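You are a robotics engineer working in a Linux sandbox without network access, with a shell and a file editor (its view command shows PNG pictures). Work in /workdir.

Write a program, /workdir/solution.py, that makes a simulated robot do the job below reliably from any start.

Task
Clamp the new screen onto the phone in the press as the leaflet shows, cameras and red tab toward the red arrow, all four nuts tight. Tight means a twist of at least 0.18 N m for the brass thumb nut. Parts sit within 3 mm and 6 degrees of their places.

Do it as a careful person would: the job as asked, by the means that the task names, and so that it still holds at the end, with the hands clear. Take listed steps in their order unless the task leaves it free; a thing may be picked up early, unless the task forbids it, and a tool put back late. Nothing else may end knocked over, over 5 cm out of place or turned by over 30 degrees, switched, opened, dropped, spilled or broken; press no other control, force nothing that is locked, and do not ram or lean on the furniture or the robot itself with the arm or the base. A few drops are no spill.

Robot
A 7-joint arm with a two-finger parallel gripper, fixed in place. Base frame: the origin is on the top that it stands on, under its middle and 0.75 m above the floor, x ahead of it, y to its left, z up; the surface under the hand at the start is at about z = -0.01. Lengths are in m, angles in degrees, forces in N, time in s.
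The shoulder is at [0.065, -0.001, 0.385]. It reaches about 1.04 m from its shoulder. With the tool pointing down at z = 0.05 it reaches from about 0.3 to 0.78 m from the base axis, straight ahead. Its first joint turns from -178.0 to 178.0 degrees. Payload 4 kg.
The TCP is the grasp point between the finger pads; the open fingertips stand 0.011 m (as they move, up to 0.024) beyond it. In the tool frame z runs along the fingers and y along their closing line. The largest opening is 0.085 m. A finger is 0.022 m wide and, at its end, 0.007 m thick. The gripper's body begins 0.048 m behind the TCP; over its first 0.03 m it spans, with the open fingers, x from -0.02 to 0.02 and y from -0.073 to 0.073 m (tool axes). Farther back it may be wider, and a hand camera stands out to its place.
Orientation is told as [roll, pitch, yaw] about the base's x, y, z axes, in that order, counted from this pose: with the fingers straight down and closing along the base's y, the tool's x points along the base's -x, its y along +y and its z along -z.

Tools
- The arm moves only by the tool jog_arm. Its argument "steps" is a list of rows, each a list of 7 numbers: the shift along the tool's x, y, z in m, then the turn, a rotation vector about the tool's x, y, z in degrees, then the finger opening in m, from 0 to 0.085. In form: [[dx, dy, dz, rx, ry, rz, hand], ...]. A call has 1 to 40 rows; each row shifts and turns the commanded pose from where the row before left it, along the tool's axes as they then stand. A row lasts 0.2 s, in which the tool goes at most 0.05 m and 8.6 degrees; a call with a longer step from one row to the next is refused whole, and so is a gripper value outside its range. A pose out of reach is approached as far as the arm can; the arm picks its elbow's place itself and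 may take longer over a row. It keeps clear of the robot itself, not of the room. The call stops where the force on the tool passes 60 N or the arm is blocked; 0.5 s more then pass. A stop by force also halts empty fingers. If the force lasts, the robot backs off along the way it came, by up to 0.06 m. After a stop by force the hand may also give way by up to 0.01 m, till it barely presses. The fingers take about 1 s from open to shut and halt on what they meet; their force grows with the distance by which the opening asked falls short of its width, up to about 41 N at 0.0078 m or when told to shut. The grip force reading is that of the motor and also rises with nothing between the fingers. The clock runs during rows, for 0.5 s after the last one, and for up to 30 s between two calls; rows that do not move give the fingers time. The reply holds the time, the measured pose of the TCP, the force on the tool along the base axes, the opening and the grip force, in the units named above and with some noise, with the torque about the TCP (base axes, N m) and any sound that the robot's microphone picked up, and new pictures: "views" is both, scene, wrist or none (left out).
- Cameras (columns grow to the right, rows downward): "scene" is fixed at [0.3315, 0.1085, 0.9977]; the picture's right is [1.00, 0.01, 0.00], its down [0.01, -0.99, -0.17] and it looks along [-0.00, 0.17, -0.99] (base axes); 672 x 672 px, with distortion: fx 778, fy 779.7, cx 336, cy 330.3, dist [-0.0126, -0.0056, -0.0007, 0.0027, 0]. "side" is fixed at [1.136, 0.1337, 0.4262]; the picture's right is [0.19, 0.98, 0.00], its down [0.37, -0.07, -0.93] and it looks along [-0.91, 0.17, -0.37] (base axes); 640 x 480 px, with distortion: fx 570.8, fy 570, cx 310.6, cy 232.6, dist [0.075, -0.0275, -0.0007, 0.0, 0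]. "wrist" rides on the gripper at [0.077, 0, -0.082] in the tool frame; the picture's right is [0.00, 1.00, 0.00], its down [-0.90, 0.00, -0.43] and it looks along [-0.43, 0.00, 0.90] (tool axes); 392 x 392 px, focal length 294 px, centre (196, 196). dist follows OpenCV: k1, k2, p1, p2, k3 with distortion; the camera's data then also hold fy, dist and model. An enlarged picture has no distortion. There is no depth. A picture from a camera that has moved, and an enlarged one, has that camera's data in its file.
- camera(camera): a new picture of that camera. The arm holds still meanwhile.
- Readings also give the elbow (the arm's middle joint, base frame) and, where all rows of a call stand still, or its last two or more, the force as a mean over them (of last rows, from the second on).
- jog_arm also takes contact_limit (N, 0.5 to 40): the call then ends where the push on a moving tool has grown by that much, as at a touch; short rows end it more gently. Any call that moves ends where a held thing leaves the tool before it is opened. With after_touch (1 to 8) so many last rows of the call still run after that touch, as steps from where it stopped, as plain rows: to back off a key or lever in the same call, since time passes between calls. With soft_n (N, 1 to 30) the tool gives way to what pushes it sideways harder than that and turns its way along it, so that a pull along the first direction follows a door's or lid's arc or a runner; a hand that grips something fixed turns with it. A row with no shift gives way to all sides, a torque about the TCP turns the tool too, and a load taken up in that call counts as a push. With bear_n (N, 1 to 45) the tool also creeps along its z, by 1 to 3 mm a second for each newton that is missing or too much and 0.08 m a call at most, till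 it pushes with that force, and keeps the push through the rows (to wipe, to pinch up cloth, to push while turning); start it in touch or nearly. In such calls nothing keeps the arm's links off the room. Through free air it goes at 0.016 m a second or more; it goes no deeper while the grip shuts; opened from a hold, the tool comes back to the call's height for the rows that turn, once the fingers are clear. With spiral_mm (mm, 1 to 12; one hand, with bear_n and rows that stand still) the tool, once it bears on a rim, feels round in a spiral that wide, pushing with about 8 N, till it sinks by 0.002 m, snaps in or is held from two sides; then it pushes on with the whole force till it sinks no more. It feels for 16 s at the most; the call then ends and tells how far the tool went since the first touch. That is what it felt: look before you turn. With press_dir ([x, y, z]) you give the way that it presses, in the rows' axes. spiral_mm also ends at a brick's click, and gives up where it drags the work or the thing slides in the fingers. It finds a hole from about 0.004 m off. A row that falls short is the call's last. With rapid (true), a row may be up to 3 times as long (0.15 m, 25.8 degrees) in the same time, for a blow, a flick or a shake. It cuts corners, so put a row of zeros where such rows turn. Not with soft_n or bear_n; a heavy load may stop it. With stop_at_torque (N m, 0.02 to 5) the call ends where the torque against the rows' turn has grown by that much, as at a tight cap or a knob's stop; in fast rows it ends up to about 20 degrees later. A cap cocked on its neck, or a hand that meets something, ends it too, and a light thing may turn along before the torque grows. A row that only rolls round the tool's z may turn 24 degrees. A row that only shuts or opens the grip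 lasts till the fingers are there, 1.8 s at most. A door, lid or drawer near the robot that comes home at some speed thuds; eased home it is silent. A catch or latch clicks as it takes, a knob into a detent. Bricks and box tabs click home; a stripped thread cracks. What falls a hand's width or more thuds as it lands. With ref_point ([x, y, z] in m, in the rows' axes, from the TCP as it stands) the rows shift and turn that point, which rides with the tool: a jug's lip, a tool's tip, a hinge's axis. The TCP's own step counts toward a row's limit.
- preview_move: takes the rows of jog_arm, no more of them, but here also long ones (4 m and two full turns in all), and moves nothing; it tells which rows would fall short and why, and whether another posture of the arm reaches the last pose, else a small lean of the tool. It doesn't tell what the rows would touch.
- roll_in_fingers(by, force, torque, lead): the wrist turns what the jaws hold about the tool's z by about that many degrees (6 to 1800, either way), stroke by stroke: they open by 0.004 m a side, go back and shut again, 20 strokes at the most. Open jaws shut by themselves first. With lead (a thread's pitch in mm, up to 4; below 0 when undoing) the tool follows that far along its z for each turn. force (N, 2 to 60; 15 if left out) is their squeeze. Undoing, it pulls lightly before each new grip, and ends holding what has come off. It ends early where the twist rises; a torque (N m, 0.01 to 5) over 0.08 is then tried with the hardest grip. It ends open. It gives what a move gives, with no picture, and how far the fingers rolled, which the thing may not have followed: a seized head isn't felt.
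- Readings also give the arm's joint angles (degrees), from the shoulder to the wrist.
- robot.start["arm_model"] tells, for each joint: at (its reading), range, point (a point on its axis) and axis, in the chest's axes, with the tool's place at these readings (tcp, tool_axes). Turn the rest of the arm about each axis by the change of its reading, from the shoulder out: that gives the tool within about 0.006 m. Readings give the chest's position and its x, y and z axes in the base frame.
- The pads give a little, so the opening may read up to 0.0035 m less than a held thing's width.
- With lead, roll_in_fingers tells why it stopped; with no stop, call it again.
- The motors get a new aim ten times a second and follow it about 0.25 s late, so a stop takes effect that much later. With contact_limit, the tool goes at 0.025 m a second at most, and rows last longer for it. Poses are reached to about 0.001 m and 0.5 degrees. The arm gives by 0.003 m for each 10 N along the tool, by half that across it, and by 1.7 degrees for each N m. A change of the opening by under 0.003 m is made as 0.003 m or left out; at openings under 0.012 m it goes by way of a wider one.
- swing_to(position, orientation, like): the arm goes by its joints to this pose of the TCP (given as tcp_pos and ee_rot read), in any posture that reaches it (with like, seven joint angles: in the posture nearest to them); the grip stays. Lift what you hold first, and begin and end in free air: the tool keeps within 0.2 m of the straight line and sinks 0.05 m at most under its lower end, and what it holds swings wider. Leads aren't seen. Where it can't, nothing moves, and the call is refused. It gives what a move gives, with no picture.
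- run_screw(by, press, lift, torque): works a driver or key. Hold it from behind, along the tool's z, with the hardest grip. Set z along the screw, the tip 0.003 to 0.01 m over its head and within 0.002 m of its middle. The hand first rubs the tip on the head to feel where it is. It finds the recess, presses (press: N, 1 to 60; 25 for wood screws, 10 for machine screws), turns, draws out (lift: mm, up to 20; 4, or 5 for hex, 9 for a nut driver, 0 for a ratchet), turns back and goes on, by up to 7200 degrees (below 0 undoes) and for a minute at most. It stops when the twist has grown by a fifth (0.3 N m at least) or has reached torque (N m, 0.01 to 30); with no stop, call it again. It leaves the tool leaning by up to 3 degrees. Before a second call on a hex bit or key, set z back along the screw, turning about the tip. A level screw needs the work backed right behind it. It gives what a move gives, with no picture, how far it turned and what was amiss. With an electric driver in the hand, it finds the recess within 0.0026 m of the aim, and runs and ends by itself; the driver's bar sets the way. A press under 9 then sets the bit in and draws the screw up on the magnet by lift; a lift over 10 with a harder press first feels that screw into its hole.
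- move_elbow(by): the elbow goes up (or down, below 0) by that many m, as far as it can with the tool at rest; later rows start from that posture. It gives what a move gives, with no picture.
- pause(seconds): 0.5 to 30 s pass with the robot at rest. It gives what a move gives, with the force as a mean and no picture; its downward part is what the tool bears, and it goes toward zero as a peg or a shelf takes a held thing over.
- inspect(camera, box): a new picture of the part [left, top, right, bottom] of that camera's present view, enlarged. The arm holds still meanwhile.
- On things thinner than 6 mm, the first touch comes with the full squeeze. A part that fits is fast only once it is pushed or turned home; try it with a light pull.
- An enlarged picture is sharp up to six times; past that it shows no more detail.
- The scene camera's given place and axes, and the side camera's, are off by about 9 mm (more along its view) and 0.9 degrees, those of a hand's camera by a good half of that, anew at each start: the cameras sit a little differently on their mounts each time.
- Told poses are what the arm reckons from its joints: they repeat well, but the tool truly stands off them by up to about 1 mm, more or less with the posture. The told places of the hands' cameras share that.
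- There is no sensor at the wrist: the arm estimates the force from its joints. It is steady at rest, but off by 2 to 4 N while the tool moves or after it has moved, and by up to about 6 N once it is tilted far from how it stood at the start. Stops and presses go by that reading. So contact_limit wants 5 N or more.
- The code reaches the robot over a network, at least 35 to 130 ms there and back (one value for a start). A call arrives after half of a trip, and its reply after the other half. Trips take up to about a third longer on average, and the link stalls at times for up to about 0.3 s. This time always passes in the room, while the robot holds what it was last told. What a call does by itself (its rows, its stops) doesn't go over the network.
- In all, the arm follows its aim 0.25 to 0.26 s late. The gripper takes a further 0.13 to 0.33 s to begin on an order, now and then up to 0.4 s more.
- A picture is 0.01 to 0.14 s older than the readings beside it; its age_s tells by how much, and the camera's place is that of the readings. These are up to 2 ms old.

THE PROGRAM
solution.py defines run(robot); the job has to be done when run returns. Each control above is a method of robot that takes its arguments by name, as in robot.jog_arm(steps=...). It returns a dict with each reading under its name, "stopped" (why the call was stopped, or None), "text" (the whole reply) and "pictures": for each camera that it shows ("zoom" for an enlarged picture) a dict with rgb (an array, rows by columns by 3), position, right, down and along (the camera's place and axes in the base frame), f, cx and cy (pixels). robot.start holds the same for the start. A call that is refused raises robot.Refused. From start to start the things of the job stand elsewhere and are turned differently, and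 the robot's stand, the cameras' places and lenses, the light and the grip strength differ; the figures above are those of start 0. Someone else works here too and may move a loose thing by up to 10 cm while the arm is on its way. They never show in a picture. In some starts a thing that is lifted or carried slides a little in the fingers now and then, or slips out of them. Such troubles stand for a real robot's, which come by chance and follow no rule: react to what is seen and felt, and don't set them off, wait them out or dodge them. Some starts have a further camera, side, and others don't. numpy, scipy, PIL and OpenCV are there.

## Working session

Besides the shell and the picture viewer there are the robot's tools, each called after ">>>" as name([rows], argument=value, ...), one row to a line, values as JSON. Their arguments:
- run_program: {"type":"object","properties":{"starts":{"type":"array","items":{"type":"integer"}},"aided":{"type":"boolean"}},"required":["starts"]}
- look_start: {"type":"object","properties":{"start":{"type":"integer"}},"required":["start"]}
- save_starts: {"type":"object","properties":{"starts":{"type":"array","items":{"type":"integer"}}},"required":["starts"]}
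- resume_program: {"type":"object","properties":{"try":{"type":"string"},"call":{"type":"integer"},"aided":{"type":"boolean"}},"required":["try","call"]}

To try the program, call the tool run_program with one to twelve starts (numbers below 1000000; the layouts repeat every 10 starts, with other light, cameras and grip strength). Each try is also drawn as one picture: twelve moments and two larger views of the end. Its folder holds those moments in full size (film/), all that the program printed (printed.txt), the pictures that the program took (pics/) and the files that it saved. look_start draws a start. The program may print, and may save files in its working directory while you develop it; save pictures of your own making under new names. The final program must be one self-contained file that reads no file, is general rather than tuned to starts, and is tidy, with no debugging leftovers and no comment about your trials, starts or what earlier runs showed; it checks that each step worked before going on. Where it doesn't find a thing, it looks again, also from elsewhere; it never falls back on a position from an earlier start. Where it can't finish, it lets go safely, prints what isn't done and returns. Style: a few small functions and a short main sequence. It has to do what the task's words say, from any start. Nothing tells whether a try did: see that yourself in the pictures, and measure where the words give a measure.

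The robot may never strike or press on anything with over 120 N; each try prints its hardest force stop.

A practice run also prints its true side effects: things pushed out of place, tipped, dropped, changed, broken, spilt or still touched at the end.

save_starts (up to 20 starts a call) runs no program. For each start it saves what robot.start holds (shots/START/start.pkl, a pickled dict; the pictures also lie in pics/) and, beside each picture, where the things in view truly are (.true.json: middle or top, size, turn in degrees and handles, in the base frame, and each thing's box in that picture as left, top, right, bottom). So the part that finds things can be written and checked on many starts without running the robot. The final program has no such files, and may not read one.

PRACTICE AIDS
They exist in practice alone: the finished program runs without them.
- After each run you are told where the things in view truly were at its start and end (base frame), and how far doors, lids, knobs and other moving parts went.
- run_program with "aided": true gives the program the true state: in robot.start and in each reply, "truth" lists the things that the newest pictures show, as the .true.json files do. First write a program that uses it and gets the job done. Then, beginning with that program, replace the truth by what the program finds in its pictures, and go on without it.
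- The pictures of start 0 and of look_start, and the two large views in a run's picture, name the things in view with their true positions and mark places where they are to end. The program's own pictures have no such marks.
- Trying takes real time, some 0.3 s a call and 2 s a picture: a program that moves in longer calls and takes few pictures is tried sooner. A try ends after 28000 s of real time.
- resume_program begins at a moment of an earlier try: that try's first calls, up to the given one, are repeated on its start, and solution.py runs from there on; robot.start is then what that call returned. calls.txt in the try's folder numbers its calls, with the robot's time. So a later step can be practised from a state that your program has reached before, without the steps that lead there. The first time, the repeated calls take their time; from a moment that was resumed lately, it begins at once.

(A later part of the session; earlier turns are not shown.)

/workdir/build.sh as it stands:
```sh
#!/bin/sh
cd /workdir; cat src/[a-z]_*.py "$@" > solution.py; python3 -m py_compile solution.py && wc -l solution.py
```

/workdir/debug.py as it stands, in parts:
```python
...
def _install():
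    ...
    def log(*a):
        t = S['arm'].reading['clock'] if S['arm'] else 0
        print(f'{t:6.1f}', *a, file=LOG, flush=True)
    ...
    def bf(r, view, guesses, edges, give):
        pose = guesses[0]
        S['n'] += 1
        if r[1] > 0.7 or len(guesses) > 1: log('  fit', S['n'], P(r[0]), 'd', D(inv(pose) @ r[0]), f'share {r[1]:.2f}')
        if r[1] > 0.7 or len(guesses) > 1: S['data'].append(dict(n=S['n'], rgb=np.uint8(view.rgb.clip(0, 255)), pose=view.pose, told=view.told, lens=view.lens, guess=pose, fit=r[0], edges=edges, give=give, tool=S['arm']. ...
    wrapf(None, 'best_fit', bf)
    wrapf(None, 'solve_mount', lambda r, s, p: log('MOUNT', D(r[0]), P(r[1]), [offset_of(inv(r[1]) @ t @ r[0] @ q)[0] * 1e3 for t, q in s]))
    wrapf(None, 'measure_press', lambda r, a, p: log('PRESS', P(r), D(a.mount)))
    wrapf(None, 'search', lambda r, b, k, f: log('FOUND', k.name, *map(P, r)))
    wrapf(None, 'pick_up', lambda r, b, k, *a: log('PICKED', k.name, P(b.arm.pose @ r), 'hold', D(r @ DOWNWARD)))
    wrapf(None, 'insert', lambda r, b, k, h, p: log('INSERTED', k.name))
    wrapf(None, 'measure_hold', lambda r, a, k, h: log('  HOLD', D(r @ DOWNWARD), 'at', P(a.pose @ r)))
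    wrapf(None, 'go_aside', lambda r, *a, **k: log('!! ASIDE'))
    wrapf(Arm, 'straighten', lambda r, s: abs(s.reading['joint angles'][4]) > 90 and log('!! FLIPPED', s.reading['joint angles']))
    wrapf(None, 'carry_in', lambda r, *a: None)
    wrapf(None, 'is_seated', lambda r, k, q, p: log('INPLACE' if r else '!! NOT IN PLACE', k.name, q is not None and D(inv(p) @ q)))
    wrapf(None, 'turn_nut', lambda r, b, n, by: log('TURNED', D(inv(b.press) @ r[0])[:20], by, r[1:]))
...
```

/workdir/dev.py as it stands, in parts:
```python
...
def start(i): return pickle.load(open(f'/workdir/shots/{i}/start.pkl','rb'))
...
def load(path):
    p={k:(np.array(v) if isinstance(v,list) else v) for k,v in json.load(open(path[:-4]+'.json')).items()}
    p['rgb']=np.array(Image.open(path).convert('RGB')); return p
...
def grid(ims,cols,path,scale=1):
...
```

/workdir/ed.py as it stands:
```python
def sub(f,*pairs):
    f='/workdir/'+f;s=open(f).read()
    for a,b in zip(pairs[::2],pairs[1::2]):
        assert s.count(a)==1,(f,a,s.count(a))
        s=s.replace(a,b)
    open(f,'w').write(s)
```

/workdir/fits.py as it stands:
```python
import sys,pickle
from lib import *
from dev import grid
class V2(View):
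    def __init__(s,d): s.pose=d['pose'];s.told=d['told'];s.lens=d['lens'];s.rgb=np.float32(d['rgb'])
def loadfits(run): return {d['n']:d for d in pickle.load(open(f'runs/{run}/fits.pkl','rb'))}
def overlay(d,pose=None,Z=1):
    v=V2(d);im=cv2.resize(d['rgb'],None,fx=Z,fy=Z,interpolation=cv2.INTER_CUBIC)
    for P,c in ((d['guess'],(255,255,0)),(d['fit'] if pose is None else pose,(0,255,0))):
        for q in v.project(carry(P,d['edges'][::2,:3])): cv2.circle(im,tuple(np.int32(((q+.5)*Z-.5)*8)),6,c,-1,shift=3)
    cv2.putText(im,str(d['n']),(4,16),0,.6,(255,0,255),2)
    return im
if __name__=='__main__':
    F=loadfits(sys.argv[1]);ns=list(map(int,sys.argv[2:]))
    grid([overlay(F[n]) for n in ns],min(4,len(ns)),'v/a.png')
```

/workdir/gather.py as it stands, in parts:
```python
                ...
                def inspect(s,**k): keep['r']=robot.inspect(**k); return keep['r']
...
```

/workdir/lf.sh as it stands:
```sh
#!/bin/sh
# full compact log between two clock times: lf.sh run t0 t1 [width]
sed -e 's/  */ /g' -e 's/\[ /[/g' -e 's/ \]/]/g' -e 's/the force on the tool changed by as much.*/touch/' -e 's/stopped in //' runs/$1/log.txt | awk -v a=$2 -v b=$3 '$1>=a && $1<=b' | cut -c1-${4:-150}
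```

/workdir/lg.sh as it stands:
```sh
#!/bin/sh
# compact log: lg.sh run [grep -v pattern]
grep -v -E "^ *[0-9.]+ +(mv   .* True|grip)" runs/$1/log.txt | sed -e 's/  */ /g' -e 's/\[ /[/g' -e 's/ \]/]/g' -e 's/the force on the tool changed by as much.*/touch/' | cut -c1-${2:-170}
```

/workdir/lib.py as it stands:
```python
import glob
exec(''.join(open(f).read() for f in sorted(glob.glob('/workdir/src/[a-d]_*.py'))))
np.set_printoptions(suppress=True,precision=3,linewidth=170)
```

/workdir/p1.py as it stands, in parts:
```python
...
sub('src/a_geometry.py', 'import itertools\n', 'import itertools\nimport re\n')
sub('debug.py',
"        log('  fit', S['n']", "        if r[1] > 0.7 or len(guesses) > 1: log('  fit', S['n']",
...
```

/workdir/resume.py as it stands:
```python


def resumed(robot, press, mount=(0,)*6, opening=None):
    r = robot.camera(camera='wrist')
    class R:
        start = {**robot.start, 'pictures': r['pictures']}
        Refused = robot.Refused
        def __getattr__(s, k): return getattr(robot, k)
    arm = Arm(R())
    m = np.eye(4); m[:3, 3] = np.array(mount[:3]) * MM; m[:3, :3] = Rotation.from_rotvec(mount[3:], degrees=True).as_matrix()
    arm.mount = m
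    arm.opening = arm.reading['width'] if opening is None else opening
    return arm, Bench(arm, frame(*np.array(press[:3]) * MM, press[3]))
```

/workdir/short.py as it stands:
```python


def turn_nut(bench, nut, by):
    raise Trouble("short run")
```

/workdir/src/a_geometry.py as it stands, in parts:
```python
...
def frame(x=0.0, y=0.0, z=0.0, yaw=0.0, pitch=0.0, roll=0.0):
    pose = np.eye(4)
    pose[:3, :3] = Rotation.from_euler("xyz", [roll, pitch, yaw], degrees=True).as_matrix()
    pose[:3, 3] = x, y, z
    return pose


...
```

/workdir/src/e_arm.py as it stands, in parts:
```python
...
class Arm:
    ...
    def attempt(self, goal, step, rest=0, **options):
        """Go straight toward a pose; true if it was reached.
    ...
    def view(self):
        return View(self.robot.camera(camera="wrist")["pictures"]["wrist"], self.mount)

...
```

```bash
cd /workdir && python3 - <<'EOF'
from ed import sub
sub('debug.py',"lambda r, b, k, f: log('FOUND'","lambda r, b, k, fallen: log('FOUND'")
EOF
./build.sh short.py debug.py; ./lg.sh 018_start11 260 | head -14;  ./lg.sh 018_start14 260 | head -14
```

```text
1092 solution.py
 8.1 fit 1 (418.2,-273.9,17.1 y-44.86 t0.86) d [8.1 -17.6 15.6] [-0.9 -0.1 0.7] share 0.91
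 11.5 fit 2 (425.2,-274.4,16.8 y-44.82 t0.72) d [5.4 4.6 -0.2] [-0.3 0.6 0.] share 0.95
 15.0 fit 3 (417.3,-273.6,16.4 y-44.82 t0.77) d [-0.8 -0.4 -0.7] [-0.8 -0.1 0.] share 0.97
 18.9 fit 4 (416.7,-282.6,17.0 y-44.85 t0.69) d [5.1 -7.2 -0.1] [0.3 -0.6 0.] share 0.95
 22.8 fit 5 (417.9,-274.2,18.3 y-44.78 t0.45) d [0. -0.3 1.2] [-0.4 -0.1 0.1] share 0.97
 22.8 MOUNT [5. -5.5 -2.6] [-0.1 -0.9 0.] (420.8,-278.6,17.1 y-45.19 t0.00) [array([0.3, 0.2, -0.1]), array([-0.1, 0.2, -0.]), array([-0. , -0.2, 0.2]), array([-0.1, -0.1, -0.]), array([-0. , -0.1, 0.2])]
 29.3 mv L (420.8,-278.6,1.6 y-45.19 t0.00) False [0.4 0.5 -34.] [-0.1 0.2 0.1] [-38 53 -1 104 3 21 -10] [-0.9 -1.2 0.3] 0.0585 stopped in row 13: touch
 30.9 MOUNT [5. -6. -1.7] [-0.1 -0.9 0.] (420.9,-278.6,16.1 y-45.20 t0.00) [array([0.3, 0.2, -0.1]), array([-0.1, 0.2, -0.]), array([-0. , -0.2, 0.2]), array([-0.1, -0. , -0.]), array([-0. , -0.1, 0.2])]
 34.3 fit 6 (420.9,-278.7,16.1 y-45.22 t0.14) d [0.1 -0.1 -0.1] [0.1 0.1 -0.] share 0.93
 40.1 fit 7 (421.2,-278.8,16.6 y-45.18 t0.08) d [0.3 0.2 0.6] [0.1 -0. 0.] share 0.92
 43.6 fit 8 (421.1,-278.9,16.2 y-45.19 t0.27) d [0.3 0.1 0.2] [0.1 0.2 0.] share 0.90
 43.6 MOUNT [5.1 -5.9 -1.6] [-0.1 -0.9 -0.1] (421.0,-278.7,16.1 y-45.13 t0.00) [array([0.2, 0.2, -0.3]), array([-0.3, 0.1, -0.1]), array([-0.2, -0.3, 0.1]), array([-0.3, 0. , -0.2]), array([-0.1, -0.1, 0.1]), array([-0. , -0.1, -0.2]), array([0.2, 0.1, 0.4]), 
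 43.6 PRESS (421.0,-278.7,16.1 y-45.13 t0.00) [5.1 -5.9 -1.6] [-0.1 -0.9 -0.1]
 47.4 fit 9 (318.4,-89.1,16.1 y-39.31 t0.00) d [-0.3 0.3 1.] [0. -0. -0.2] share 0.88
 10.1 fit 1 (347.8,353.0,11.6 y0.10 t0.57) d [-3.5 -1. 22.8] [0.5 0.2 0.1] share 0.92
 13.6 fit 2 (347.4,349.2,11.4 y0.09 t0.54) d [-0.5 -3.8 -0.3] [0.3 -0.5 -0.] share 0.98
 16.8 fit 3 (347.4,352.8,12.5 y0.12 t0.45) d [-0.4 -0.2 0.8] [0.4 0.2 0.] share 0.97
 20.5 fit 4 (343.1,353.4,11.6 y0.09 t0.34) d [-4.7 0.5 -0.] [-0. 0.3 -0.] share 0.95
 24.3 fit 5 (347.6,353.0,11.5 y0.12 t0.61) d [-0.2 0. -0.2] [0.6 0.1 0.] share 0.98
 24.3 MOUNT [-0.1 3. 1.1] [0.2 0.4 0.3] (345.2,351.3,11.6 y-0.01 t0.00) [array([0.2, 0. , 0.]), array([0.1, 0. , -0.2]), array([-0.1, -0.1, 0.3]), array([-0. , 0.1, -0.1]), array([-0.1, 0. , 0.4])]
 30.6 mv L (345.2,351.3,-3.9 y-0.01 t0.00) False [0.7 0.3 -29.4] [0.1 0.1 -0.2] [55 54 6 105 -15 20 -36] [0.8 -2.4 0.1] 0.0584 stopped in row 15: touch
 32.2 MOUNT [-0.2 0.6 6.2] [0.2 0.4 0.3] (345.2,351.3,6.0 y0.01 t0.00) [array([0.2, 0. , 0.]), array([0.1, 0. , -0.2]), array([-0.1, -0.1, 0.3]), array([0. , 0.1, -0.]), array([-0.1, 0. , 0.4])]
 35.5 fit 6 (344.9,351.1,6.2 y-0.00 t0.24) d [-0.3 -0.2 0.2] [0.2 -0.2 -0.] share 0.94
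 41.0 fit 7 (345.3,351.3,6.0 y-0.02 t0.12) d [0.4 0.2 -0.2] [0.1 -0. -0.] share 0.94
 44.2 fit 8 (344.9,351.2,6.0 y-0.01 t0.06) d [-0. 0.1 -0.2] [0.1 0. -0.] share 0.95
 44.2 MOUNT [0.1 0.2 6.2] [0.1 0.3 0.3] (345.2,351.2,6.0 y-0.01 t0.00) [array([0.3, 0. , -0.]), array([0.1, 0.1, -0.2]), array([-0. , -0.1, 0.3]), array([0.2, 0.2, -0.1]), array([-0. , 0. , 0.3]), array([-0.1, 0. , 0.1]), array([0.1, -0. , -0.1]), array([-0.1,
 44.2 PRESS (345.2,351.2,6.0 y-0.01 t0.00) [0.1 0.2 6.2] [0.1 0.3 0.3]
 47.9 fit 9 (158.0,390.7,5.5 y2.08 t0.00) d [-0.1 0.2 0.4] [0. -0. -0.9] share 0.98
```

>>> run_program(starts=[11,14])

```text
start 11: the program ran to its end; ended at 282 s after 218 calls; force stops 0; side effects: none; picture: runs/019_start11/film.png
truly, at the start (base frame, m): black rubber cushion middle [0.317, -0.09, 0.013], turned -39.0 degrees; screenless phone middle [0.259, -0.161, 0.014], turned -39.0 degrees; new screen middle [0.203, -0.229, 0.012], turned -39.0 degrees; orange silicone pad middle [0.48, -0.536, 0.013], turned -40.0 degrees; pressure plate middle [0.537, -0.469, 0.015], turned -40.0 degrees; red clamp bar middle [0.588, -0.408, 0.015], turned -40.0 degrees; red clamp bar middle [0.623, -0.366, 0.015], turned -40.0 degrees; brass thumb nut middle [0.33, -0.383, 0.008], turned 164.0 degrees; brass thumb nut middle [0.262, -0.35, 0.008], turned 159.0 degrees; brass thumb nut middle [0.462, -0.157, 0.008], turned 95.0 degrees; brass thumb nut middle [0.544, -0.242, 0.008], turned 113.0 degrees; screen press leaflet middle [0.607, -0.099, 0.133], turned -41.0 degrees; grey press parts mat middle [0.547, -0.457, 0.005], turned -40.0 degrees; return label middle [0.766, -0.506, 0.053], turned -45.0 degrees; grey phone mat middle [0.26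, -0.16, 0.005], turned -39.0 degrees; steel label block middle [0.778, -0.494, 0.026], turned -45.0 degrees
truly, at the end (base frame, m): black rubber cushion middle [0.421, -0.279, 0.018], turned -45.0 degrees; screenless phone middle [0.421, -0.279, 0.024], turned -45.0 degrees; new screen middle [0.421, -0.279, 0.029], turned -45.0 degrees; orange silicone pad middle [0.421, -0.279, 0.034], turned -45.0 degrees; pressure plate middle [0.421, -0.279, 0.042], turned -45.0 degrees; red clamp bar middle [0.448, -0.306, 0.052], turned 46.0 degrees; red clamp bar middle [0.394, -0.252, 0.052], turned 45.0 degrees; brass thumb nut middle [0.33, -0.383, 0.008], turned 164.0 degrees; brass thumb nut middle [0.262, -0.35, 0.008], turned 159.0 degrees; brass thumb nut middle [0.462, -0.157, 0.008], turned 95.0 degrees; brass thumb nut middle [0.481, -0.272, 0.07], turned 113.0 degrees; screen press leaflet middle [0.607, -0.099, 0.133], turned -41.0 degrees; grey press parts mat middle [0.547, -0.457, 0.005], turned -40.0 degrees; grey phone mat middle [0.26, -0.16, 0.005], turned -39.0 degrees; return label middle [0.766, -0.506, 0.053], turned -45.0 degrees; wall charger middle [0.699, -0.569, 0.011], turned -45.0 degrees
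truly, parts that move: teal mailer left inner wall turns from 90 (shut) to 0 (open) degrees: 0 at the start, 0 to 0 on the way, 0 at the end
Stopped because short run. Not done: nuts, tightening.

start 14: the program ran to its end; ended at 466 s after 218 calls; force stops 0; side effects: none; picture: runs/019_start14/film.png
truly, at the start (base frame, m): black rubber cushion middle [0.158, 0.389, 0.003], turned 2.0 degrees; screenless phone middle [0.161, 0.297, 0.004], turned 2.0 degrees; new screen middle [0.165, 0.209, 0.002], turned 2.0 degrees; orange silicone pad middle [0.536, 0.217, 0.003], turned -17.0 degrees; pressure plate middle [0.562, 0.301, 0.005], turned -17.0 degrees; red clamp bar middle [0.585, 0.377, 0.005], turned -17.0 degrees; red clamp bar middle [0.601, 0.429, 0.005], turned -17.0 degrees; brass thumb nut middle [0.391, 0.193, -0.002], turned 78.0 degrees; brass thumb nut middle [0.383, 0.474, -0.002], turned -124.0 degrees; brass thumb nut middle [0.222, 0.475, -0.002], turned -60.0 degrees; brass thumb nut middle [0.285, 0.174, -0.002], turned -36.0 degrees; grey press parts mat middle [0.566, 0.316, -0.005], turned -17.0 degrees; sleeved phone middle [0.748, 0.228, -0.001], turned 90.0 degrees; wall charger middle [0.747, 0.342, 0.001], turned 0.0 degrees
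truly, at the end (base frame, m): black rubber cushion middle [0.345, 0.35, 0.009], turned 0.0 degrees; screenless phone middle [0.345, 0.35, 0.014], turned 0.0 degrees; new screen middle [0.345, 0.35, 0.019], turned 0.0 degrees; orange silicone pad middle [0.345, 0.35, 0.024], turned 0.0 degrees; pressure plate middle [0.61, 0.287, 0.004], turned -17.0 degrees; red clamp bar middle [0.585, 0.377, 0.005], turned -17.0 degrees; red clamp bar middle [0.601, 0.429, 0.005], turned -17.0 degrees; brass thumb nut middle [0.391, 0.193, -0.002], turned 78.0 degrees; brass thumb nut middle [0.383, 0.474, -0.002], turned -124.0 degrees; brass thumb nut middle [0.222, 0.475, -0.002], turned -60.0 degrees; brass thumb nut middle [0.285, 0.174, -0.002], turned -36.0 degrees; grey press parts mat middle [0.566, 0.316, -0.005], turned -17.0 degrees; return label middle [0.75, 0.434, 0.043], turned 0.0 degrees; screen press leaflet middle [0.386, 0.62, 0.123], turned -2.0 degrees; steel label block middle [0.75, 0.451, 0.016], turned 0.0 degrees; wall charger middle [0.747, 0.342, 0.001], turned 0.0 degrees
Stopped because the pressure plate is not where it was seen. Not done: plate, bars, nuts, tightening.
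```

```bash
cd /workdir; ./lg.sh 019_start11 130 | sed -n '14,200p' | grep -v -E ' fit |FOUND' | head -70; echo; ./lg.sh 019_start14 130 | sed -n '14,200p' | grep -v -E ' fit ' | head -70
```

```text
 54.5 mv L (318.0,-89.7,19.4 y-39.29 t0.00) True [-0.8 0.9 0.3] [0.1 0. 0.] [-18 53 1 138 5 -12 -25] [-0.3 -1.2 -0.5] 0.0711 
 57.3 PICKED black cushion (317.8,-90.0,15.3 y-39.30 t0.30) hold [0.2 -0. 7.5] [0. 0. 0.]
 61.5 HOLD [-1.6 -0.6 8.2] [0. 0.1 0.] at (420.5,-277.7,61.5 y-45.21 t0.26)
 65.3 mv L (421.9,-280.2,27.8 y-45.08 t0.06) False [-0.5 -0. -25.4] [-0.1 0.2 0.] [-42 51 -6 104 12 24 -18] [-0.5 -1.8 0.3] 0.0581
 65.3 HOLD [-0. -0.7 7.4] [0. -0.2 0.1] at (422.1,-279.4,45.7 y-45.23 t0.14)
 67.4 HOLD [0.3 -0.7 7.6] [0. -0.4 0.1] at (422.3,-279.5,55.1 y-45.16 t0.25)
 72.5 mv L (420.4,-278.9,27.2 y-45.03 t0.35) False [0.8 0.1 -8.7] [0. -0.3 0.1] [-41 53 -5 104 12 22 -18] [0. -0.7 0.6] 0.0581 sto
 72.5 HOLD [-0.1 -0.6 7.6] [0. -0.4 -0.] at (421.2,-279.0,28.3 y-45.09 t0.25)
 72.5 INSERTED black cushion
 77.7 INPLACE black cushion [-0.1 0.1 0.4] [0. 0. -0.]
 88.0 mv L (259.2,-160.9,20.3 y-39.21 t0.00) True [-0.8 -0.1 0.1] [-0.2 -0.3 -0.] [-35 53 4 141 14 -15 -14] [1.4 -2.3 0.1] 0.0707 
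 90.5 PICKED phone (259.1,-161.0,17.4 y-39.30 t0.22) hold [0.5 -0. 6.5] [0. 0. 0.]
 94.7 HOLD [0.3 -0.5 6.8] [0. -0. -0.1] at (421.0,-278.3,63.9 y-45.21 t0.10)
 98.9 mv L (420.6,-278.8,33.4 y-45.18 t0.00) False [0.2 0.3 -5.2] [0. -0. 0.] [-41 53 -5 104 10 22 -16] [-0.5 -1.6 0.3] 0.0581 sto
 98.9 HOLD [0.6 -0.7 6.7] [0. -0.2 -0.1] at (421.4,-279.1,31.9 y-45.11 t0.17)
 98.9 INSERTED phone
 102.9 INPLACE phone [0.2 -0.2 0.1] [0. 0. 0.1]
 113.0 mv L (203.1,-228.6,18.3 y-39.28 t0.00) True [0.6 0.6 -0.6] [0. 0.1 -0.1] [-55 53 3 139 11 -13 7] [-0.2 -1.8 0.9] 0.0711 
 117.5 PICKED new screen (216.0,-244.0,32.3 y-39.20 t0.14) hold [-0.5 -0. 9.5] [0. 0. 0.]
 121.8 HOLD [0.5 -1.4 9.8] [0. -0.2 0.] at (422.5,-279.2,59.5 y-45.11 t0.40)
 126.8 mv L (419.8,-279.3,39.4 y-45.08 t0.24) False [0.3 0.2 -4.5] [0.5 -0. -0.1] [-38 52 0 105 -1 22 -5] [-0.9 -1. 0.6] 0.0581 st
 126.8 HOLD [0.7 -1.2 10.1] [0. -0.4 0.1] at (421.2,-279.2,33.9 y-45.14 t0.55)
 126.8 INSERTED new screen
 132.1 INPLACE new screen [-0.3 0.1 -0.6] [0. 0. 0.]
 151.4 mv L (480.7,-535.9,20.5 y-40.07 t0.00) True [-0.3 0.3 0.3] [-0. 0.1 0.] [-50 75 4 44 -4 60 13] [0. -1.4 -1.5] 0.0707 
 154.1 PICKED orange pad (480.5,-536.1,17.7 y-40.10 t0.32) hold [-0.4 -0. 7.5] [0. 0. 0.]
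 158.8 HOLD [0.2 -0.6 8.3] [0. 0.1 0.1] at (422.1,-278.7,62.6 y-45.27 t0.12)
 162.8 mv L (420.6,-279.0,43.9 y-45.02 t0.08) False [0.7 0.9 -6.8] [0.2 -0.1 0.2] [-35 51 3 104 -7 24 0] [-2.4 -0.5 1.7] 0.0561 st
 162.8 HOLD [0.3 -0.6 8.1] [0. 0.3 0.1] at (421.0,-279.9,42.6 y-45.31 t0.24)
 162.8 INSERTED orange pad
 167.8 INPLACE orange pad [0.2 -0.3 0.8] [0. 0. -0.1]
 178.8 mv L (537.2,-468.6,25.5 y-40.01 t0.00) True [0.5 -0.2 0.2] [0.2 -0.1 0.1] [-42 73 5 48 -6 58 7] [-0.8 -1.5 -0.5] 0.0711 
 181.8 PICKED pressure plate (537.1,-468.7,21.0 y-40.10 t0.14) hold [-0.5 -0. 8.] [0. 0. 0.]
 186.0 HOLD [-0.5 -0.6 8.2] [-0. -0.2 -0.] at (421.4,-278.2,66.7 y-44.76 t0.28)
 189.8 mv L (421.1,-279.4,53.8 y-45.13 t0.18) True [0.5 0.7 -1.7] [0.1 -0.1 0.1] [-34 50 4 104 -8 24 0] [-0.9 -0.1 2.7] 0.0581 
 189.8 HOLD [-0.6 -0.6 8.3] [-0. -0.2 -0.] at (420.9,-279.3,47.2 y-45.19 t0.18)
 189.8 INSERTED pressure plate
 194.8 INPLACE pressure plate [0.3 -0.2 0.2] [0. 0. -0.1]
 207.2 mv L (588.5,-407.4,28.9 y-40.11 t0.00) True [0.3 -0.3 0.1] [-0.1 -0.1 -0.2] [-35 73 6 49 -7 57 1] [-0.6 -1. -1.] 0.0303 
 209.3 PICKED clamp bar (588.5,-407.3,19.9 y-39.90 t0.10) hold [-0.5 -0. 9.4] [0. 0. 0.]
 213.7 HOLD [0.5 -0.1 8.5] [-0. 0.7 0.2] at (448.4,-304.5,97.3 y44.57 t0.78)
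 219.2 mv L (447.7,-306.0,64.1 y45.14 t0.66) False [-0.3 -0.1 -7.] [0.1 0.3 -0.2] [-45 52 -11 96 18 33 68] [-0.2 -2.3 0.7] 0.018 s
 219.2 HOLD [0.5 0.1 9.] [-0. 0.5 0.1] at (447.9,-305.8,62.1 y45.16 t0.17)
 219.2 INSERTED clamp bar
 223.9 INPLACE clamp bar [-0.9 -0. -1.5] [0. 0. 0.6]
 237.6 mv L (623.0,-365.7,28.4 y-39.96 t0.00) True [-0.1 0.5 -0.1] [0.1 0.1 -0.1] [-31 73 5 48 -6 58 -3] [0. -1.4 -0.4] 0.0309 
 239.8 PICKED clamp bar (622.8,-365.9,20.1 y-39.90 t0.22) hold [0. -0. 9.4] [0. 0. 0.]
 244.4 HOLD [0.7 0.2 9.5] [-0. 0.5 0.1] at (395.2,-251.3,97.2 y44.49 t0.44)
 249.9 mv L (393.7,-252.1,65.1 y45.02 t0.54) False [-0.2 -0.1 -5.9] [-0.1 -0.3 0.] [-43 47 -10 112 22 22 60] [-1.2 -0.2 1.5] 0.018
 249.9 HOLD [0.5 -0. 8.8] [-0. 0.6 0.1] at (393.7,-251.8,62.2 y44.95 t0.25)
 249.9 INSERTED clamp bar
 254.8 INPLACE clamp bar [-0.8 0.5 -0.5] [0. 0. 0.2]
 267.5 mv L (544.5,-241.3,25.3 y-45.09 t0.00) True [0.4 0.3 -0.5] [-0.1 0. -0.1] [-24 60 3 85 -5 34 -14] [-1.4 -1.3 -0.1] 0.0381 
 269.7 PICKED thumb nut (544.4,-241.5,16.8 y-45.00 t0.10) hold [-0. -0. 10.1] [0. 0. 0.]
 272.5 HOLD [0.5 -0.6 10.2] [0. -0. 0.] at (482.9,-271.6,102.7 y-45.00 t0.41)
 275.3 mv L (481.2,-271.8,87.3 y-45.09 t0.00) True [0.4 0.5 -1.4] [0.2 0.2 -0.1] [-31 49 2 95 -3 34 -8] [-0.9 -2.8 1.1] 0.0241 
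 275.3 HOLD [0.5 -0.5 9.9] [0. -0. 0.] at (482.0,-272.4,78.8 y-45.00 t0.28)
 275.3 INSERTED thumb nut
 279.0 INPLACE thumb nut [0.1 -0.5 0.1] [0. 0. -0.]
 279.0 !! turn_nut short run
 281.8 END

 48.2 FOUND black cushion (158.2,390.9,5.8 y2.21 t0.00)
 55.0 mv L (157.7,390.0,9.7 y2.23 t0.00) True [0.5 0.4 -0.1] [-0.2 0.2 0.1] [76 54 1 114 -3 11 -70] [-1.6 0. -0.1] 0.0711 
 57.6 PICKED black cushion (157.8,389.7,5.5 y2.10 t0.36) hold [-0.1 -0. 7.5] [0. 0. 0.]
 61.4 HOLD [-0.4 -0.3 7.6] [0. -0.4 -0.1] at (346.3,351.2,51.6 y0.53 t0.35)
 65.1 mv L (345.6,350.9,17.1 y-0.01 t0.35) False [0. -0. -25.7] [-0.1 -0.2 0.1] [49 52 -1 105 4 22 -54] [-0.6 -1.4 -0.9] 0.0581 st
 65.1 HOLD [-0.1 -0.4 7.4] [0. -0.4 -0.1] at (345.3,351.3,35.4 y-0.00 t0.19)
 67.0 HOLD [-0.1 -0.4 7.5] [0. -0.4 -0.1] at (345.6,351.2,45.6 y0.00 t0.15)
 71.8 mv L (345.2,350.8,17.1 y0.02 t0.42) False [-0. 0.4 -9.1] [0.2 0.2 0.1] [50 54 -1 105 3 19 -54] [0. -0.6 0.6] 0.0581 stopped 
 71.8 HOLD [-0.1 -0.5 7.7] [0. -0.4 -0.1] at (345.1,350.9,18.5 y0.01 t0.31)
 71.8 INSERTED black cushion
 76.8 INPLACE black cushion [0.1 0.3 0.7] [0. 0. -0.2]
 79.3 FOUND phone (161.0,299.0,7.3 y2.37 t0.00)
 86.2 mv L (160.8,298.1,10.5 y2.28 t0.00) True [0.3 -0.2 -0.1] [0.4 0.1 0.4] [71 53 0 131 4 -5 -73] [-0.7 0.1 0.6] 0.0717 
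 88.8 PICKED phone (160.8,298.4,7.5 y2.00 t0.32) hold [-0.2 -0. 6.5] [0. 0. 0.]
 92.8 HOLD [0.2 -0.4 6.5] [-0. -0.2 -0.2] at (346.1,351.7,53.9 y0.37 t0.09)
 96.7 mv L (344.9,350.8,23.0 y-0.05 t0.19) False [0.3 -0.1 -5.9] [-0. -0.1 0.2] [47 54 -4 105 10 21 -60] [-0.5 -1.2 -0.3] 0.0581 s
 96.7 HOLD [-0.4 -0.1 6.7] [-0. -0.2 -0.2] at (344.8,351.0,22.2 y-0.11 t0.15)
 96.7 INSERTED phone
 100.4 INPLACE phone [-0.3 0.1 0.5] [0. 0. -0.1]
 102.9 FOUND new screen (164.6,210.9,1.7 y2.29 t0.00)
 102.9 no reach (162.2,207.8,7.2 y2.29 t0.00) -65
 102.9 no reach (163.9,207.9,8.0 y2.29 t5.00) -64
 110.0 mv L (167.1,210.4,10.2 y2.25 t10.00) True [0. -0.2 -0.7] [-0.1 0.1 0.2] [45 56 -9 138 0 -8 -48] [-1.1 -1.4 1.] 0.0707 
 115.1 PICKED new screen (207.4,266.1,22.7 y2.38 t0.14) hold [-2. -0. 11.6] [-0. 10. 0.]
 118.9 HOLD [-1.4 -0.5 12.] [0. 10.1 0.1] at (346.6,351.5,49.4 y-0.21 t0.05)
 123.7 mv L (348.7,350.7,31.1 y0.23 t10.15) False [-1.4 -0.2 -3.9] [-0. 0. -0.2] [39 56 -8 97 0 33 -45] [-2. -3.3 -0.4] 0.0581 sto
 123.7 HOLD [-1.5 -0.3 12.2] [0. 10.2 0.2] at (344.4,351.1,23.5 y0.19 t0.08)
 123.7 INSERTED new screen
 129.1 INPLACE new screen [-0.6 0.3 -0.7] [0. 0. 0.]
 140.6 FOUND orange pad (537.1,218.5,6.3 y163.22 t0.00)
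 147.4 mv L (536.1,217.8,10.5 y-16.76 t0.00) True [0. -1.1 0.3] [0.1 -0.1 0.] [26 60 2 89 -5 30 -37] [-2.7 -1.5 -0.6] 0.0707 
 150.0 PICKED orange pad (536.2,218.1,7.2 y163.10 t0.10) hold [0.2 -0. 7.5] [0. -0. 180.]
 154.4 HOLD [0.9 -0.5 12.4] [-0.9 -0. 179.9] at (345.8,351.2,47.8 y-179.53 t0.50)
 157.2 mv L (344.2,350.7,37.9 y0.05 t0.59) True [0.5 0.7 -2.7] [0.2 0.1 -0.] [52 52 2 106 -4 20 -47] [-1.7 -3.7 5.8] 0.0556 
 157.2 HOLD [0.4 -0.3 12.4] [-0.7 0. 180.] at (345.1,350.3,28.2 y-179.89 t0.32)
 157.2 INSERTED orange pad
 161.8 INPLACE orange pad [0.3 -0.5 1.3] [0. 0. -0.1]
 164.4 FOUND pressure plate (562.3,302.6,10.1 y163.25 t0.00)
 171.4 mv L (561.7,301.8,14.7 y-16.79 t0.00) True [-0.2 0.3 0.] [-0.2 0.1 -0.1] [34 64 6 74 -8 40 -42] [-2.2 -2.4 -1.3] 0.0717 
 174.0 PICKED pressure plate (561.6,301.6,9.6 y163.40 t0.20) hold [0.1 -0. 8.] [0. -0. 180.]
 178.0 mv (345.1,351.2,65.0 y0.12 t0.00) False [1.9 -1.9 -3.5] [0.4 1. 0.1] [53 48 4 106 -6 24 -45] [1.6 0.9 3.7] 0.0581 
 178.9 !! measure_hold the pressure plate has shifted in the fingers
 178.9 !! insert the pressure plate has shifted in the fingers
 181.6 mv (345.2,351.5,120.0 y0.09 t0.04) False [-1.3 1.6 3.5] [-0.2 -1.2 -0.] [52 43 3 104 -5 33 -45] [-0.9 -1.7 -2.6] 0.0581 
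 186.1 !! ASIDE
 186.1 !! carry_in the pressure plate has shifted in the fingers
 187.7 mv L (561.9,301.7,-10.0 y-16.82 t0.06) False [0.1 -0.5 -36.6] [0. 0.8 0.1] [35 63 7 75 -9 40 -41] [-0.9 -1.2 -3.1] 0.0581 s
 190.5 !! NOT IN PLACE pressure plate False
 192.5 FOUND pressure plate (582.9,403.3,-7.1 y163.53 t6.93) (600.1,396.6,1.2 y162.83 t10.38) (611.3,289.2,9.1 y163.45 t6.55)
 192.5 !! pick_up the pressure plate is out of reach
 192.5 !! carry_in the pressure plate is out of reach
 216.5 !! NOT IN PLACE pressure plate False
 217.5 FOUND pressure plate (583.1,403.0,-6.3 y163.67 t7.10) (577.8,426.2,-58.6 y165.57 t31.49) (603.4,398.8,-17.2 y163.42 t0.00) 
 247.8 !! pick_up the pressure plate is not where it was seen
 247.8 !! carry_in the pressure plate is not where it was seen
 253.0 !! NOT IN PLACE pressure plate False
 258.6 FOUND pressure plate (586.5,398.5,14.5 y163.48 t14.95) (611.2,289.3,9.9 y163.51 t6.78)
 287.7 !! pick_up the pressure plate is not where it was seen
 287.7 !! carry_in the pressure plate is not where it was seen
 293.8 !! NOT IN PLACE pressure plate False
```

```bash
cd /workdir && ./lf.sh 019_start14 170 193 170; python3 - <<'EOF'
from fits import *
import re
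F=loadfits('019_start14');log=open('runs/019_start14/log.txt').read()
ns=[int(n) for t,n in re.findall(r'([\d.]+) +fit (\d+) ',log) if 178<float(t)<193]
ns=[n for n in ns if F[n]['fit'] is not None]
print(ns)
from dev import grid
sel=[ns[0],ns[1]]+[n for n in ns[2:] if abs(F[n]['fit'][1,3]-.40)<.01][:1]+[n for n in ns[2:] if abs(F[n]['fit'][1,3]-.289)<.01][:1]
grid([overlay(F[n]) for n in sel],4,'v/a.png')
EOF
```

```text
 171.4 mv L (561.7,301.8,14.7 y-16.79 t0.00) True [-0.2 0.3 0.] [-0.2 0.1 -0.1] [34 64 6 74 -8 40 -42] [-2.2 -2.4 -1.3] 0.0717 
 172.1 mv (561.7,301.8,18.1 y-16.79 t0.00) True [0.2 -0.1 -0.4] [-0.2 0.1 -0.1] [34 64 6 74 -8 41 -42] [-2.1 -1.3 -0.7] 0.0717 
 174.0 grip 0 0.0581 36.0
 174.0 PICKED pressure plate (561.6,301.6,9.6 y163.40 t0.20) hold [0.1 -0. 8.] [0. -0. 180.]
 175.1 mv (561.7,301.8,65.0 y-16.76 t0.07) True [-0.6 0.3 -0.2] [-0. -0.3 -0.2] [34 59 6 75 -7 45 -42] [0.1 -0.7 -2.6] 0.0581 
 176.4 mv (475.1,351.5,65.0 y0.12 t0.00) True [-0.4 -0.2 -0.6] [0.1 0.1 0.] [41 55 2 86 -3 38 -37] [-2. -1. -3.3] 0.0581 
 178.0 mv (345.1,351.2,65.0 y0.12 t0.00) False [1.9 -1.9 -3.5] [0.4 1. 0.1] [53 48 4 106 -6 24 -45] [1.6 0.9 3.7] 0.0581 
 178.9 mv (345.1,351.2,65.0 y0.12 t0.00) True [0.3 -0.9 -1.2] [0.1 0.1 0.1] [53 49 3 105 -6 25 -45] [1. 0.6 4.3] 0.0581 
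 178.9 fit 39 (349.4,352.7,55.2 y-179.96 t11.33) d [-3.9 -0.6 -3.] [-0. -11.4 0.] share 0.48
 178.9 !! measure_hold the pressure plate has shifted in the fingers
 178.9 !! insert the pressure plate has shifted in the fingers
 181.6 mv (345.2,351.5,120.0 y0.09 t0.04) False [-1.3 1.6 3.5] [-0.2 -1.2 -0.] [52 43 3 104 -5 33 -45] [-0.9 -1.7 -2.6] 0.0581 
 182.4 mv (345.2,351.5,120.0 y0.09 t0.04) True [0.4 -0.1 0.5] [-0.3 0.1 -0.] [54 42 4 105 -5 32 -46] [0. -0.8 -3.6] 0.0581 
 184.5 mv (561.6,301.8,120.0 y-16.79 t0.00) True [0.3 0.5 -0.1] [0.1 0. 0.1] [34 54 7 75 -8 50 -41] [-1.7 -0.9 -3.] 0.0581 
 186.1 mv (561.6,301.8,33.1 y-16.79 t0.00) True [1. -0. 0.] [0.2 0. 0.1] [34 63 6 75 -9 42 -41] [-0.3 0.7 -0.8] 0.0581 
 186.1 !! ASIDE
 186.1 !! carry_in the pressure plate has shifted in the fingers
 187.7 mv L (561.9,301.7,-10.0 y-16.82 t0.06) False [0.1 -0.5 -36.6] [0. 0.8 0.1] [35 63 7 75 -9 40 -41] [-0.9 -1.2 -3.1] 0.0581 row 5: touch
 188.8 grip 0.067 0.0672 0.1
 190.5 mv (562.0,301.8,120.0 y-16.85 t0.25) True [0.4 -0.7 -0.2] [-0.1 -0.1 0.1] [35 54 8 74 -8 51 -42] [-0.3 -2.3 -0.1] 0.0675 
 190.5 !! NOT IN PLACE pressure plate False
 192.5 mv (536.2,321.6,296.3 y0.12 t12.00) True [0.4 -0.1 0.3] [0.1 -0.2 -0.1] [43 34 9 80 1 55 -36] [-1.4 -0.1 0.4] 0.0675 
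 192.5 fit 40 (581.5,354.2,46.1 y163.16 t28.83) d [-0.4 1.1 -0.4] [1.2 -2. 0.1] share 0.59
 192.5 fit 41 (581.5,354.2,46.1 y163.14 t28.82) d [1.8 -0.6 -0.3] [1.2 -0.4 -2.5] share 0.59
 192.5 fit 42 (582.1,353.1,46.9 y163.40 t3.85) d [1.7 2.1 -3.6] [-0.3 11.2 -1.7] share 0.67
 192.5 fit 43 (611.3,289.2,9.1 y163.45 t6.55) d [0.4 -0.6 9.1] [-0.9 -6.5 -1.7] share 0.95
 192.5 fit 44 (581.5,354.2,46.1 y163.15 t28.84) d [-0.5 1. -0.5] [1.3 -3.4 2.7] share 0.59
 192.5 fit 45 (583.6,356.1,46.0 y164.11 t19.51) d [1. -0.8 -3.8] [17. 6.3 -5.] share 0.72
 192.5 fit 46 (582.9,356.5,45.3 y163.51 t19.00) d [0. -1.2 6.3] [18.2 -5.5 -3.8] share 0.68
 192.5 fit 47 (582.9,403.3,-7.1 y163.53 t6.93) d [1.2 -3.6 -7.7] [6.5 13.5 -2.4] share 0.81
 192.5 fit 48 (583.4,356.2,46.0 y163.91 t19.29) d [0.9 0.5 -4.9] [18.3 8.3 0.5] share 0.72
 192.5 fit 49 (582.4,356.7,46.7 y163.10 t19.34) d [-0.5 -1.4 -5.3] [19.3 -1.8 -1.8] share 0.66
 192.5 fit 50 (581.5,354.2,46.1 y163.14 t28.85) d [2. -0.3 -0.1] [1.1 1.1 -5.1] share 0.59
 192.5 fit 51 (583.1,356.4,45.4 y163.71 t18.97) d [5.6 0.1 7.3] [18.3 9.4 0.1] share 0.68
 192.5 fit 52 (581.7,354.3,44.4 y163.13 t28.31) d [-1.5 -3.1 9.] [1.8 -3. 2.9] share 0.60
 192.5 fit 53 (556.7,271.6,73.0 y75.34 t19.35) d [0. 1.5 -5.6] [-13.9 -1.4 0.] share 0.62
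 192.5 fit 54 (556.7,271.6,73.1 y75.29 t19.13) d [-1.9 2.8 -5.6] [-14.5 -1.9 2.9] share 0.61
 192.5 fit 55 (581.8,354.5,42.0 y163.03 t27.63) d [0.6 -3.6 7.1] [2.4 1.6 -1.5] share 0.62
 192.5 fit 56 (556.7,271.6,73.0 y75.30 t19.15) d [-1.1 0.5 6.9] [-13.8 -1.6 -0.] share 0.61
 192.5 fit 57 (600.1,396.6,1.2 y162.83 t10.38) d [-0.8 -3.3 -7.7] [9.9 16.7 -3.8] share 0.79
 192.5 fit 58 (581.5,354.2,46.6 y163.13 t29.07) d [0.6 5.7 -11.1] [1. -2. 0.] share 0.60
 192.5 fit 59 (582.4,356.7,46.5 y163.15 t19.24) d [-0.5 0.4 -5.5] [19.2 -1.4 1.3] share 0.63
 192.5 fit 60 (580.3,353.9,52.3 y162.53 t32.80) d [1.8 3.6 -5.7] [-2. 7.3 1.4] share 0.62
 192.5 fit 61 (375.4,375.0,-88.7 y87.27 t29.57) d [1.7 6.8 -3.9] [1. -4.5 -5.8] share 0.64
 192.5 fit 62 (581.5,354.2,46.1 y163.15 t28.83) d [-0.6 2.9 -0.6] [1.3 -4.9 5.3] share 0.59
 192.5 fit 63 (575.7,360.3,16.3 y163.28 t1.75) d [2.9 -1.7 -9.8] [1.3 -1.2 -4.8] share 0.69
 192.5 fit 64 (557.5,272.8,75.7 y72.93 t14.66) d [-1. 3.7 -2.6] [-2.9 -0.5 3.7] share 0.57
 192.5 FOUND pressure plate (582.9,403.3,-7.1 y163.53 t6.93) (600.1,396.6,1.2 y162.83 t10.38) (611.3,289.2,9.1 y163.45 t6.55)
 192.5 !! pick_up the pressure plate is out of reach
 192.5 !! carry_in the pressure plate is out of reach
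[39, 40, 41, 42, 43, 44, 45, 46, 47, 48, 49, 50, 51, 52, 53, 54, 55, 56, 57, 58, 59, 60, 61, 62, 63, 64]
```

View /workdir/v/a.png

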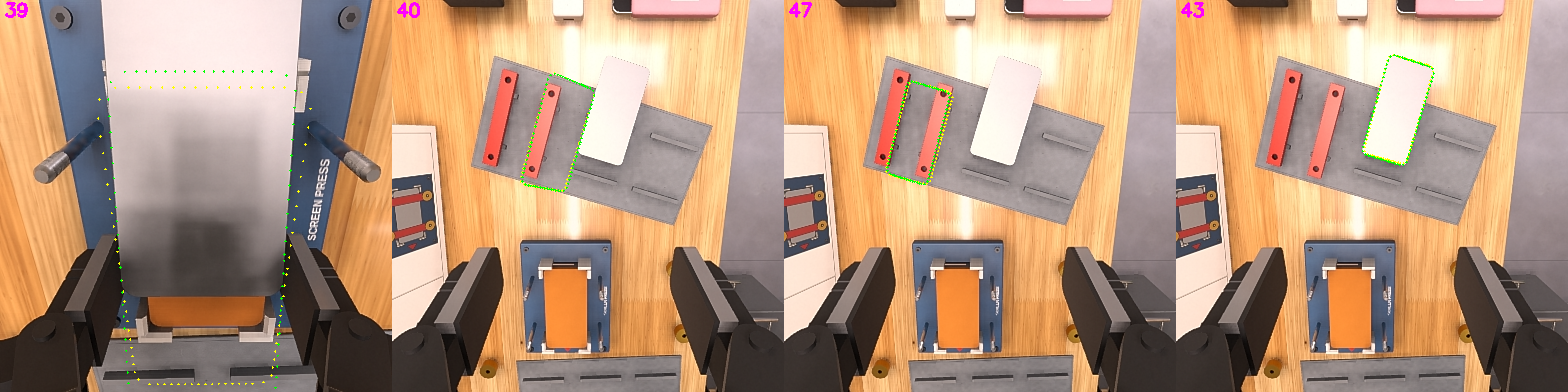

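```bash
cd /workdir && awk '$2>173 && $2<180' runs/019_start14/calls.txt; cat > exp.py <<'EOF'


def run(robot):
    arm, bench = resumed(robot, (345.2, 351.2, 6.0, 0), (0.1, 0.2, 6.2, 0.1, 0.3, 0.3), 0)
    print(arm.reading['clock'], arm.reading['wrist_force'], arm.reading['width'])
    for k in range(5):
        arm.view()
        if 'side' in robot.start['pictures'] or True:
            try: robot.inspect(camera='side', box=[200,150,460,330])
            except Exception as e: pass
        arm.attempt(frame(-0.026) @ arm.aim, 0.035)
        print(arm.reading['clock'], arm.reading['tcp_pos'], arm.reading['wrist_force'], arm.reading['width'])
    arm.view()
EOF
./build.sh resume.py exp.py
```

```text
141 174.0 s jog_arm
142 175.1 s jog_arm
143 176.4 s jog_arm
144 178.0 s jog_arm
145 178.9 s jog_arm
146 179.0 s inspect
1056 solution.py
```

>>> resume_program(try="019_start14", call=143)

```text
start 14: the program ran to its end; ended at 181 s after 17 calls; force stops 0; side effects: pr plate is still touched; picture: runs/020_start14/film.png
truly, at the start (base frame, m): black rubber cushion middle [0.158, 0.389, 0.003], turned 2.0 degrees; screenless phone middle [0.161, 0.297, 0.004], turned 2.0 degrees; new screen middle [0.165, 0.209, 0.002], turned 2.0 degrees; orange silicone pad middle [0.536, 0.217, 0.003], turned -17.0 degrees; pressure plate middle [0.562, 0.301, 0.005], turned -17.0 degrees; red clamp bar middle [0.585, 0.377, 0.005], turned -17.0 degrees; red clamp bar middle [0.601, 0.429, 0.005], turned -17.0 degrees; brass thumb nut middle [0.391, 0.193, -0.002], turned 78.0 degrees; brass thumb nut middle [0.383, 0.474, -0.002], turned -124.0 degrees; brass thumb nut middle [0.222, 0.475, -0.002], turned -60.0 degrees; brass thumb nut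 middle [0.285, 0.174, -0.002], turned -36.0 degrees; grey press parts mat middle [0.566, 0.316, -0.005], turned -17.0 degrees; sleeved phone middle [0.748, 0.228, -0.001], turned 90.0 degrees; wall charger middle [0.747, 0.342, 0.001], turned 0.0 degrees
truly, at the end (base frame, m): black rubber cushion middle [0.345, 0.35, 0.009], turned 0.0 degrees; screenless phone middle [0.345, 0.35, 0.014], turned 0.0 degrees; new screen middle [0.345, 0.35, 0.019], turned 0.0 degrees; orange silicone pad middle [0.345, 0.35, 0.024], turned 0.0 degrees; pressure plate middle [0.43, 0.35, 0.037], turned 1.0 degrees; red clamp bar middle [0.585, 0.377, 0.005], turned -17.0 degrees; red clamp bar middle [0.601, 0.429, 0.005], turned -17.0 degrees; brass thumb nut middle [0.391, 0.193, -0.002], turned 78.0 degrees; brass thumb nut middle [0.383, 0.474, -0.002], turned -124.0 degrees; brass thumb nut middle [0.222, 0.475, -0.002], turned -60.0 degrees; brass thumb nut middle [0.285, 0.174, -0.002], turned -36.0 degrees; grey press parts mat middle [0.566, 0.316, -0.005], turned -17.0 degrees; grey phone mat middle [0.161, 0.299, -0.005], turned 2.0 degrees; screen press leaflet middle [0.386, 0.62, 0.123], turned -2.0 degrees; wall charger middle [0.747, 0.342, 0.001], turned 0.0 degrees; return label middle [0.75, 0.434, 0.043], turned 0.0 degrees
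176.4 [-2.0, -1.0, -3.3] 0.0581
177.5 [0.4494, 0.3523, 0.0657] [-1.1, -1.3, -1.3] 0.057
178.2 [0.4425, 0.3514, 0.0654] [-0.8, -1.7, -2.7] 0.0301
179.0 [0.4207, 0.353, 0.0681] [4.6, 0.2, 2.6] 0.0
180.0 [0.3907, 0.3512, 0.0663] [-0.5, -0.5, -0.6] 0.0
181.0 [0.3647, 0.3512, 0.066] [-1.1, -1.2, 0.3] 0.0
```

```bash
cd /workdir && ls runs/020_start14/pics | grep png | tail -14; python3 - <<'EOF'
from dev import *
import glob
fs=sorted(glob.glob('runs/020_start14/pics/*_wrist.png'))[-6:]
grid([load(f)['rgb'] for f in fs[:4]]+[cv2.resize(load(f)['rgb'],(392,392)) for f in sorted(glob.glob('runs/020_start14/pics/*_zoom.png'))[-5:-1]],4,'v/a.png')
EOF
```

```text
170_wrist.png
171_wrist.png
172_zoom.png
174_wrist.png
175_zoom.png
178_wrist.png
179_zoom.png
181_wrist.png
182_zoom.png
184_wrist.png
185_zoom.png
187_wrist.png
```

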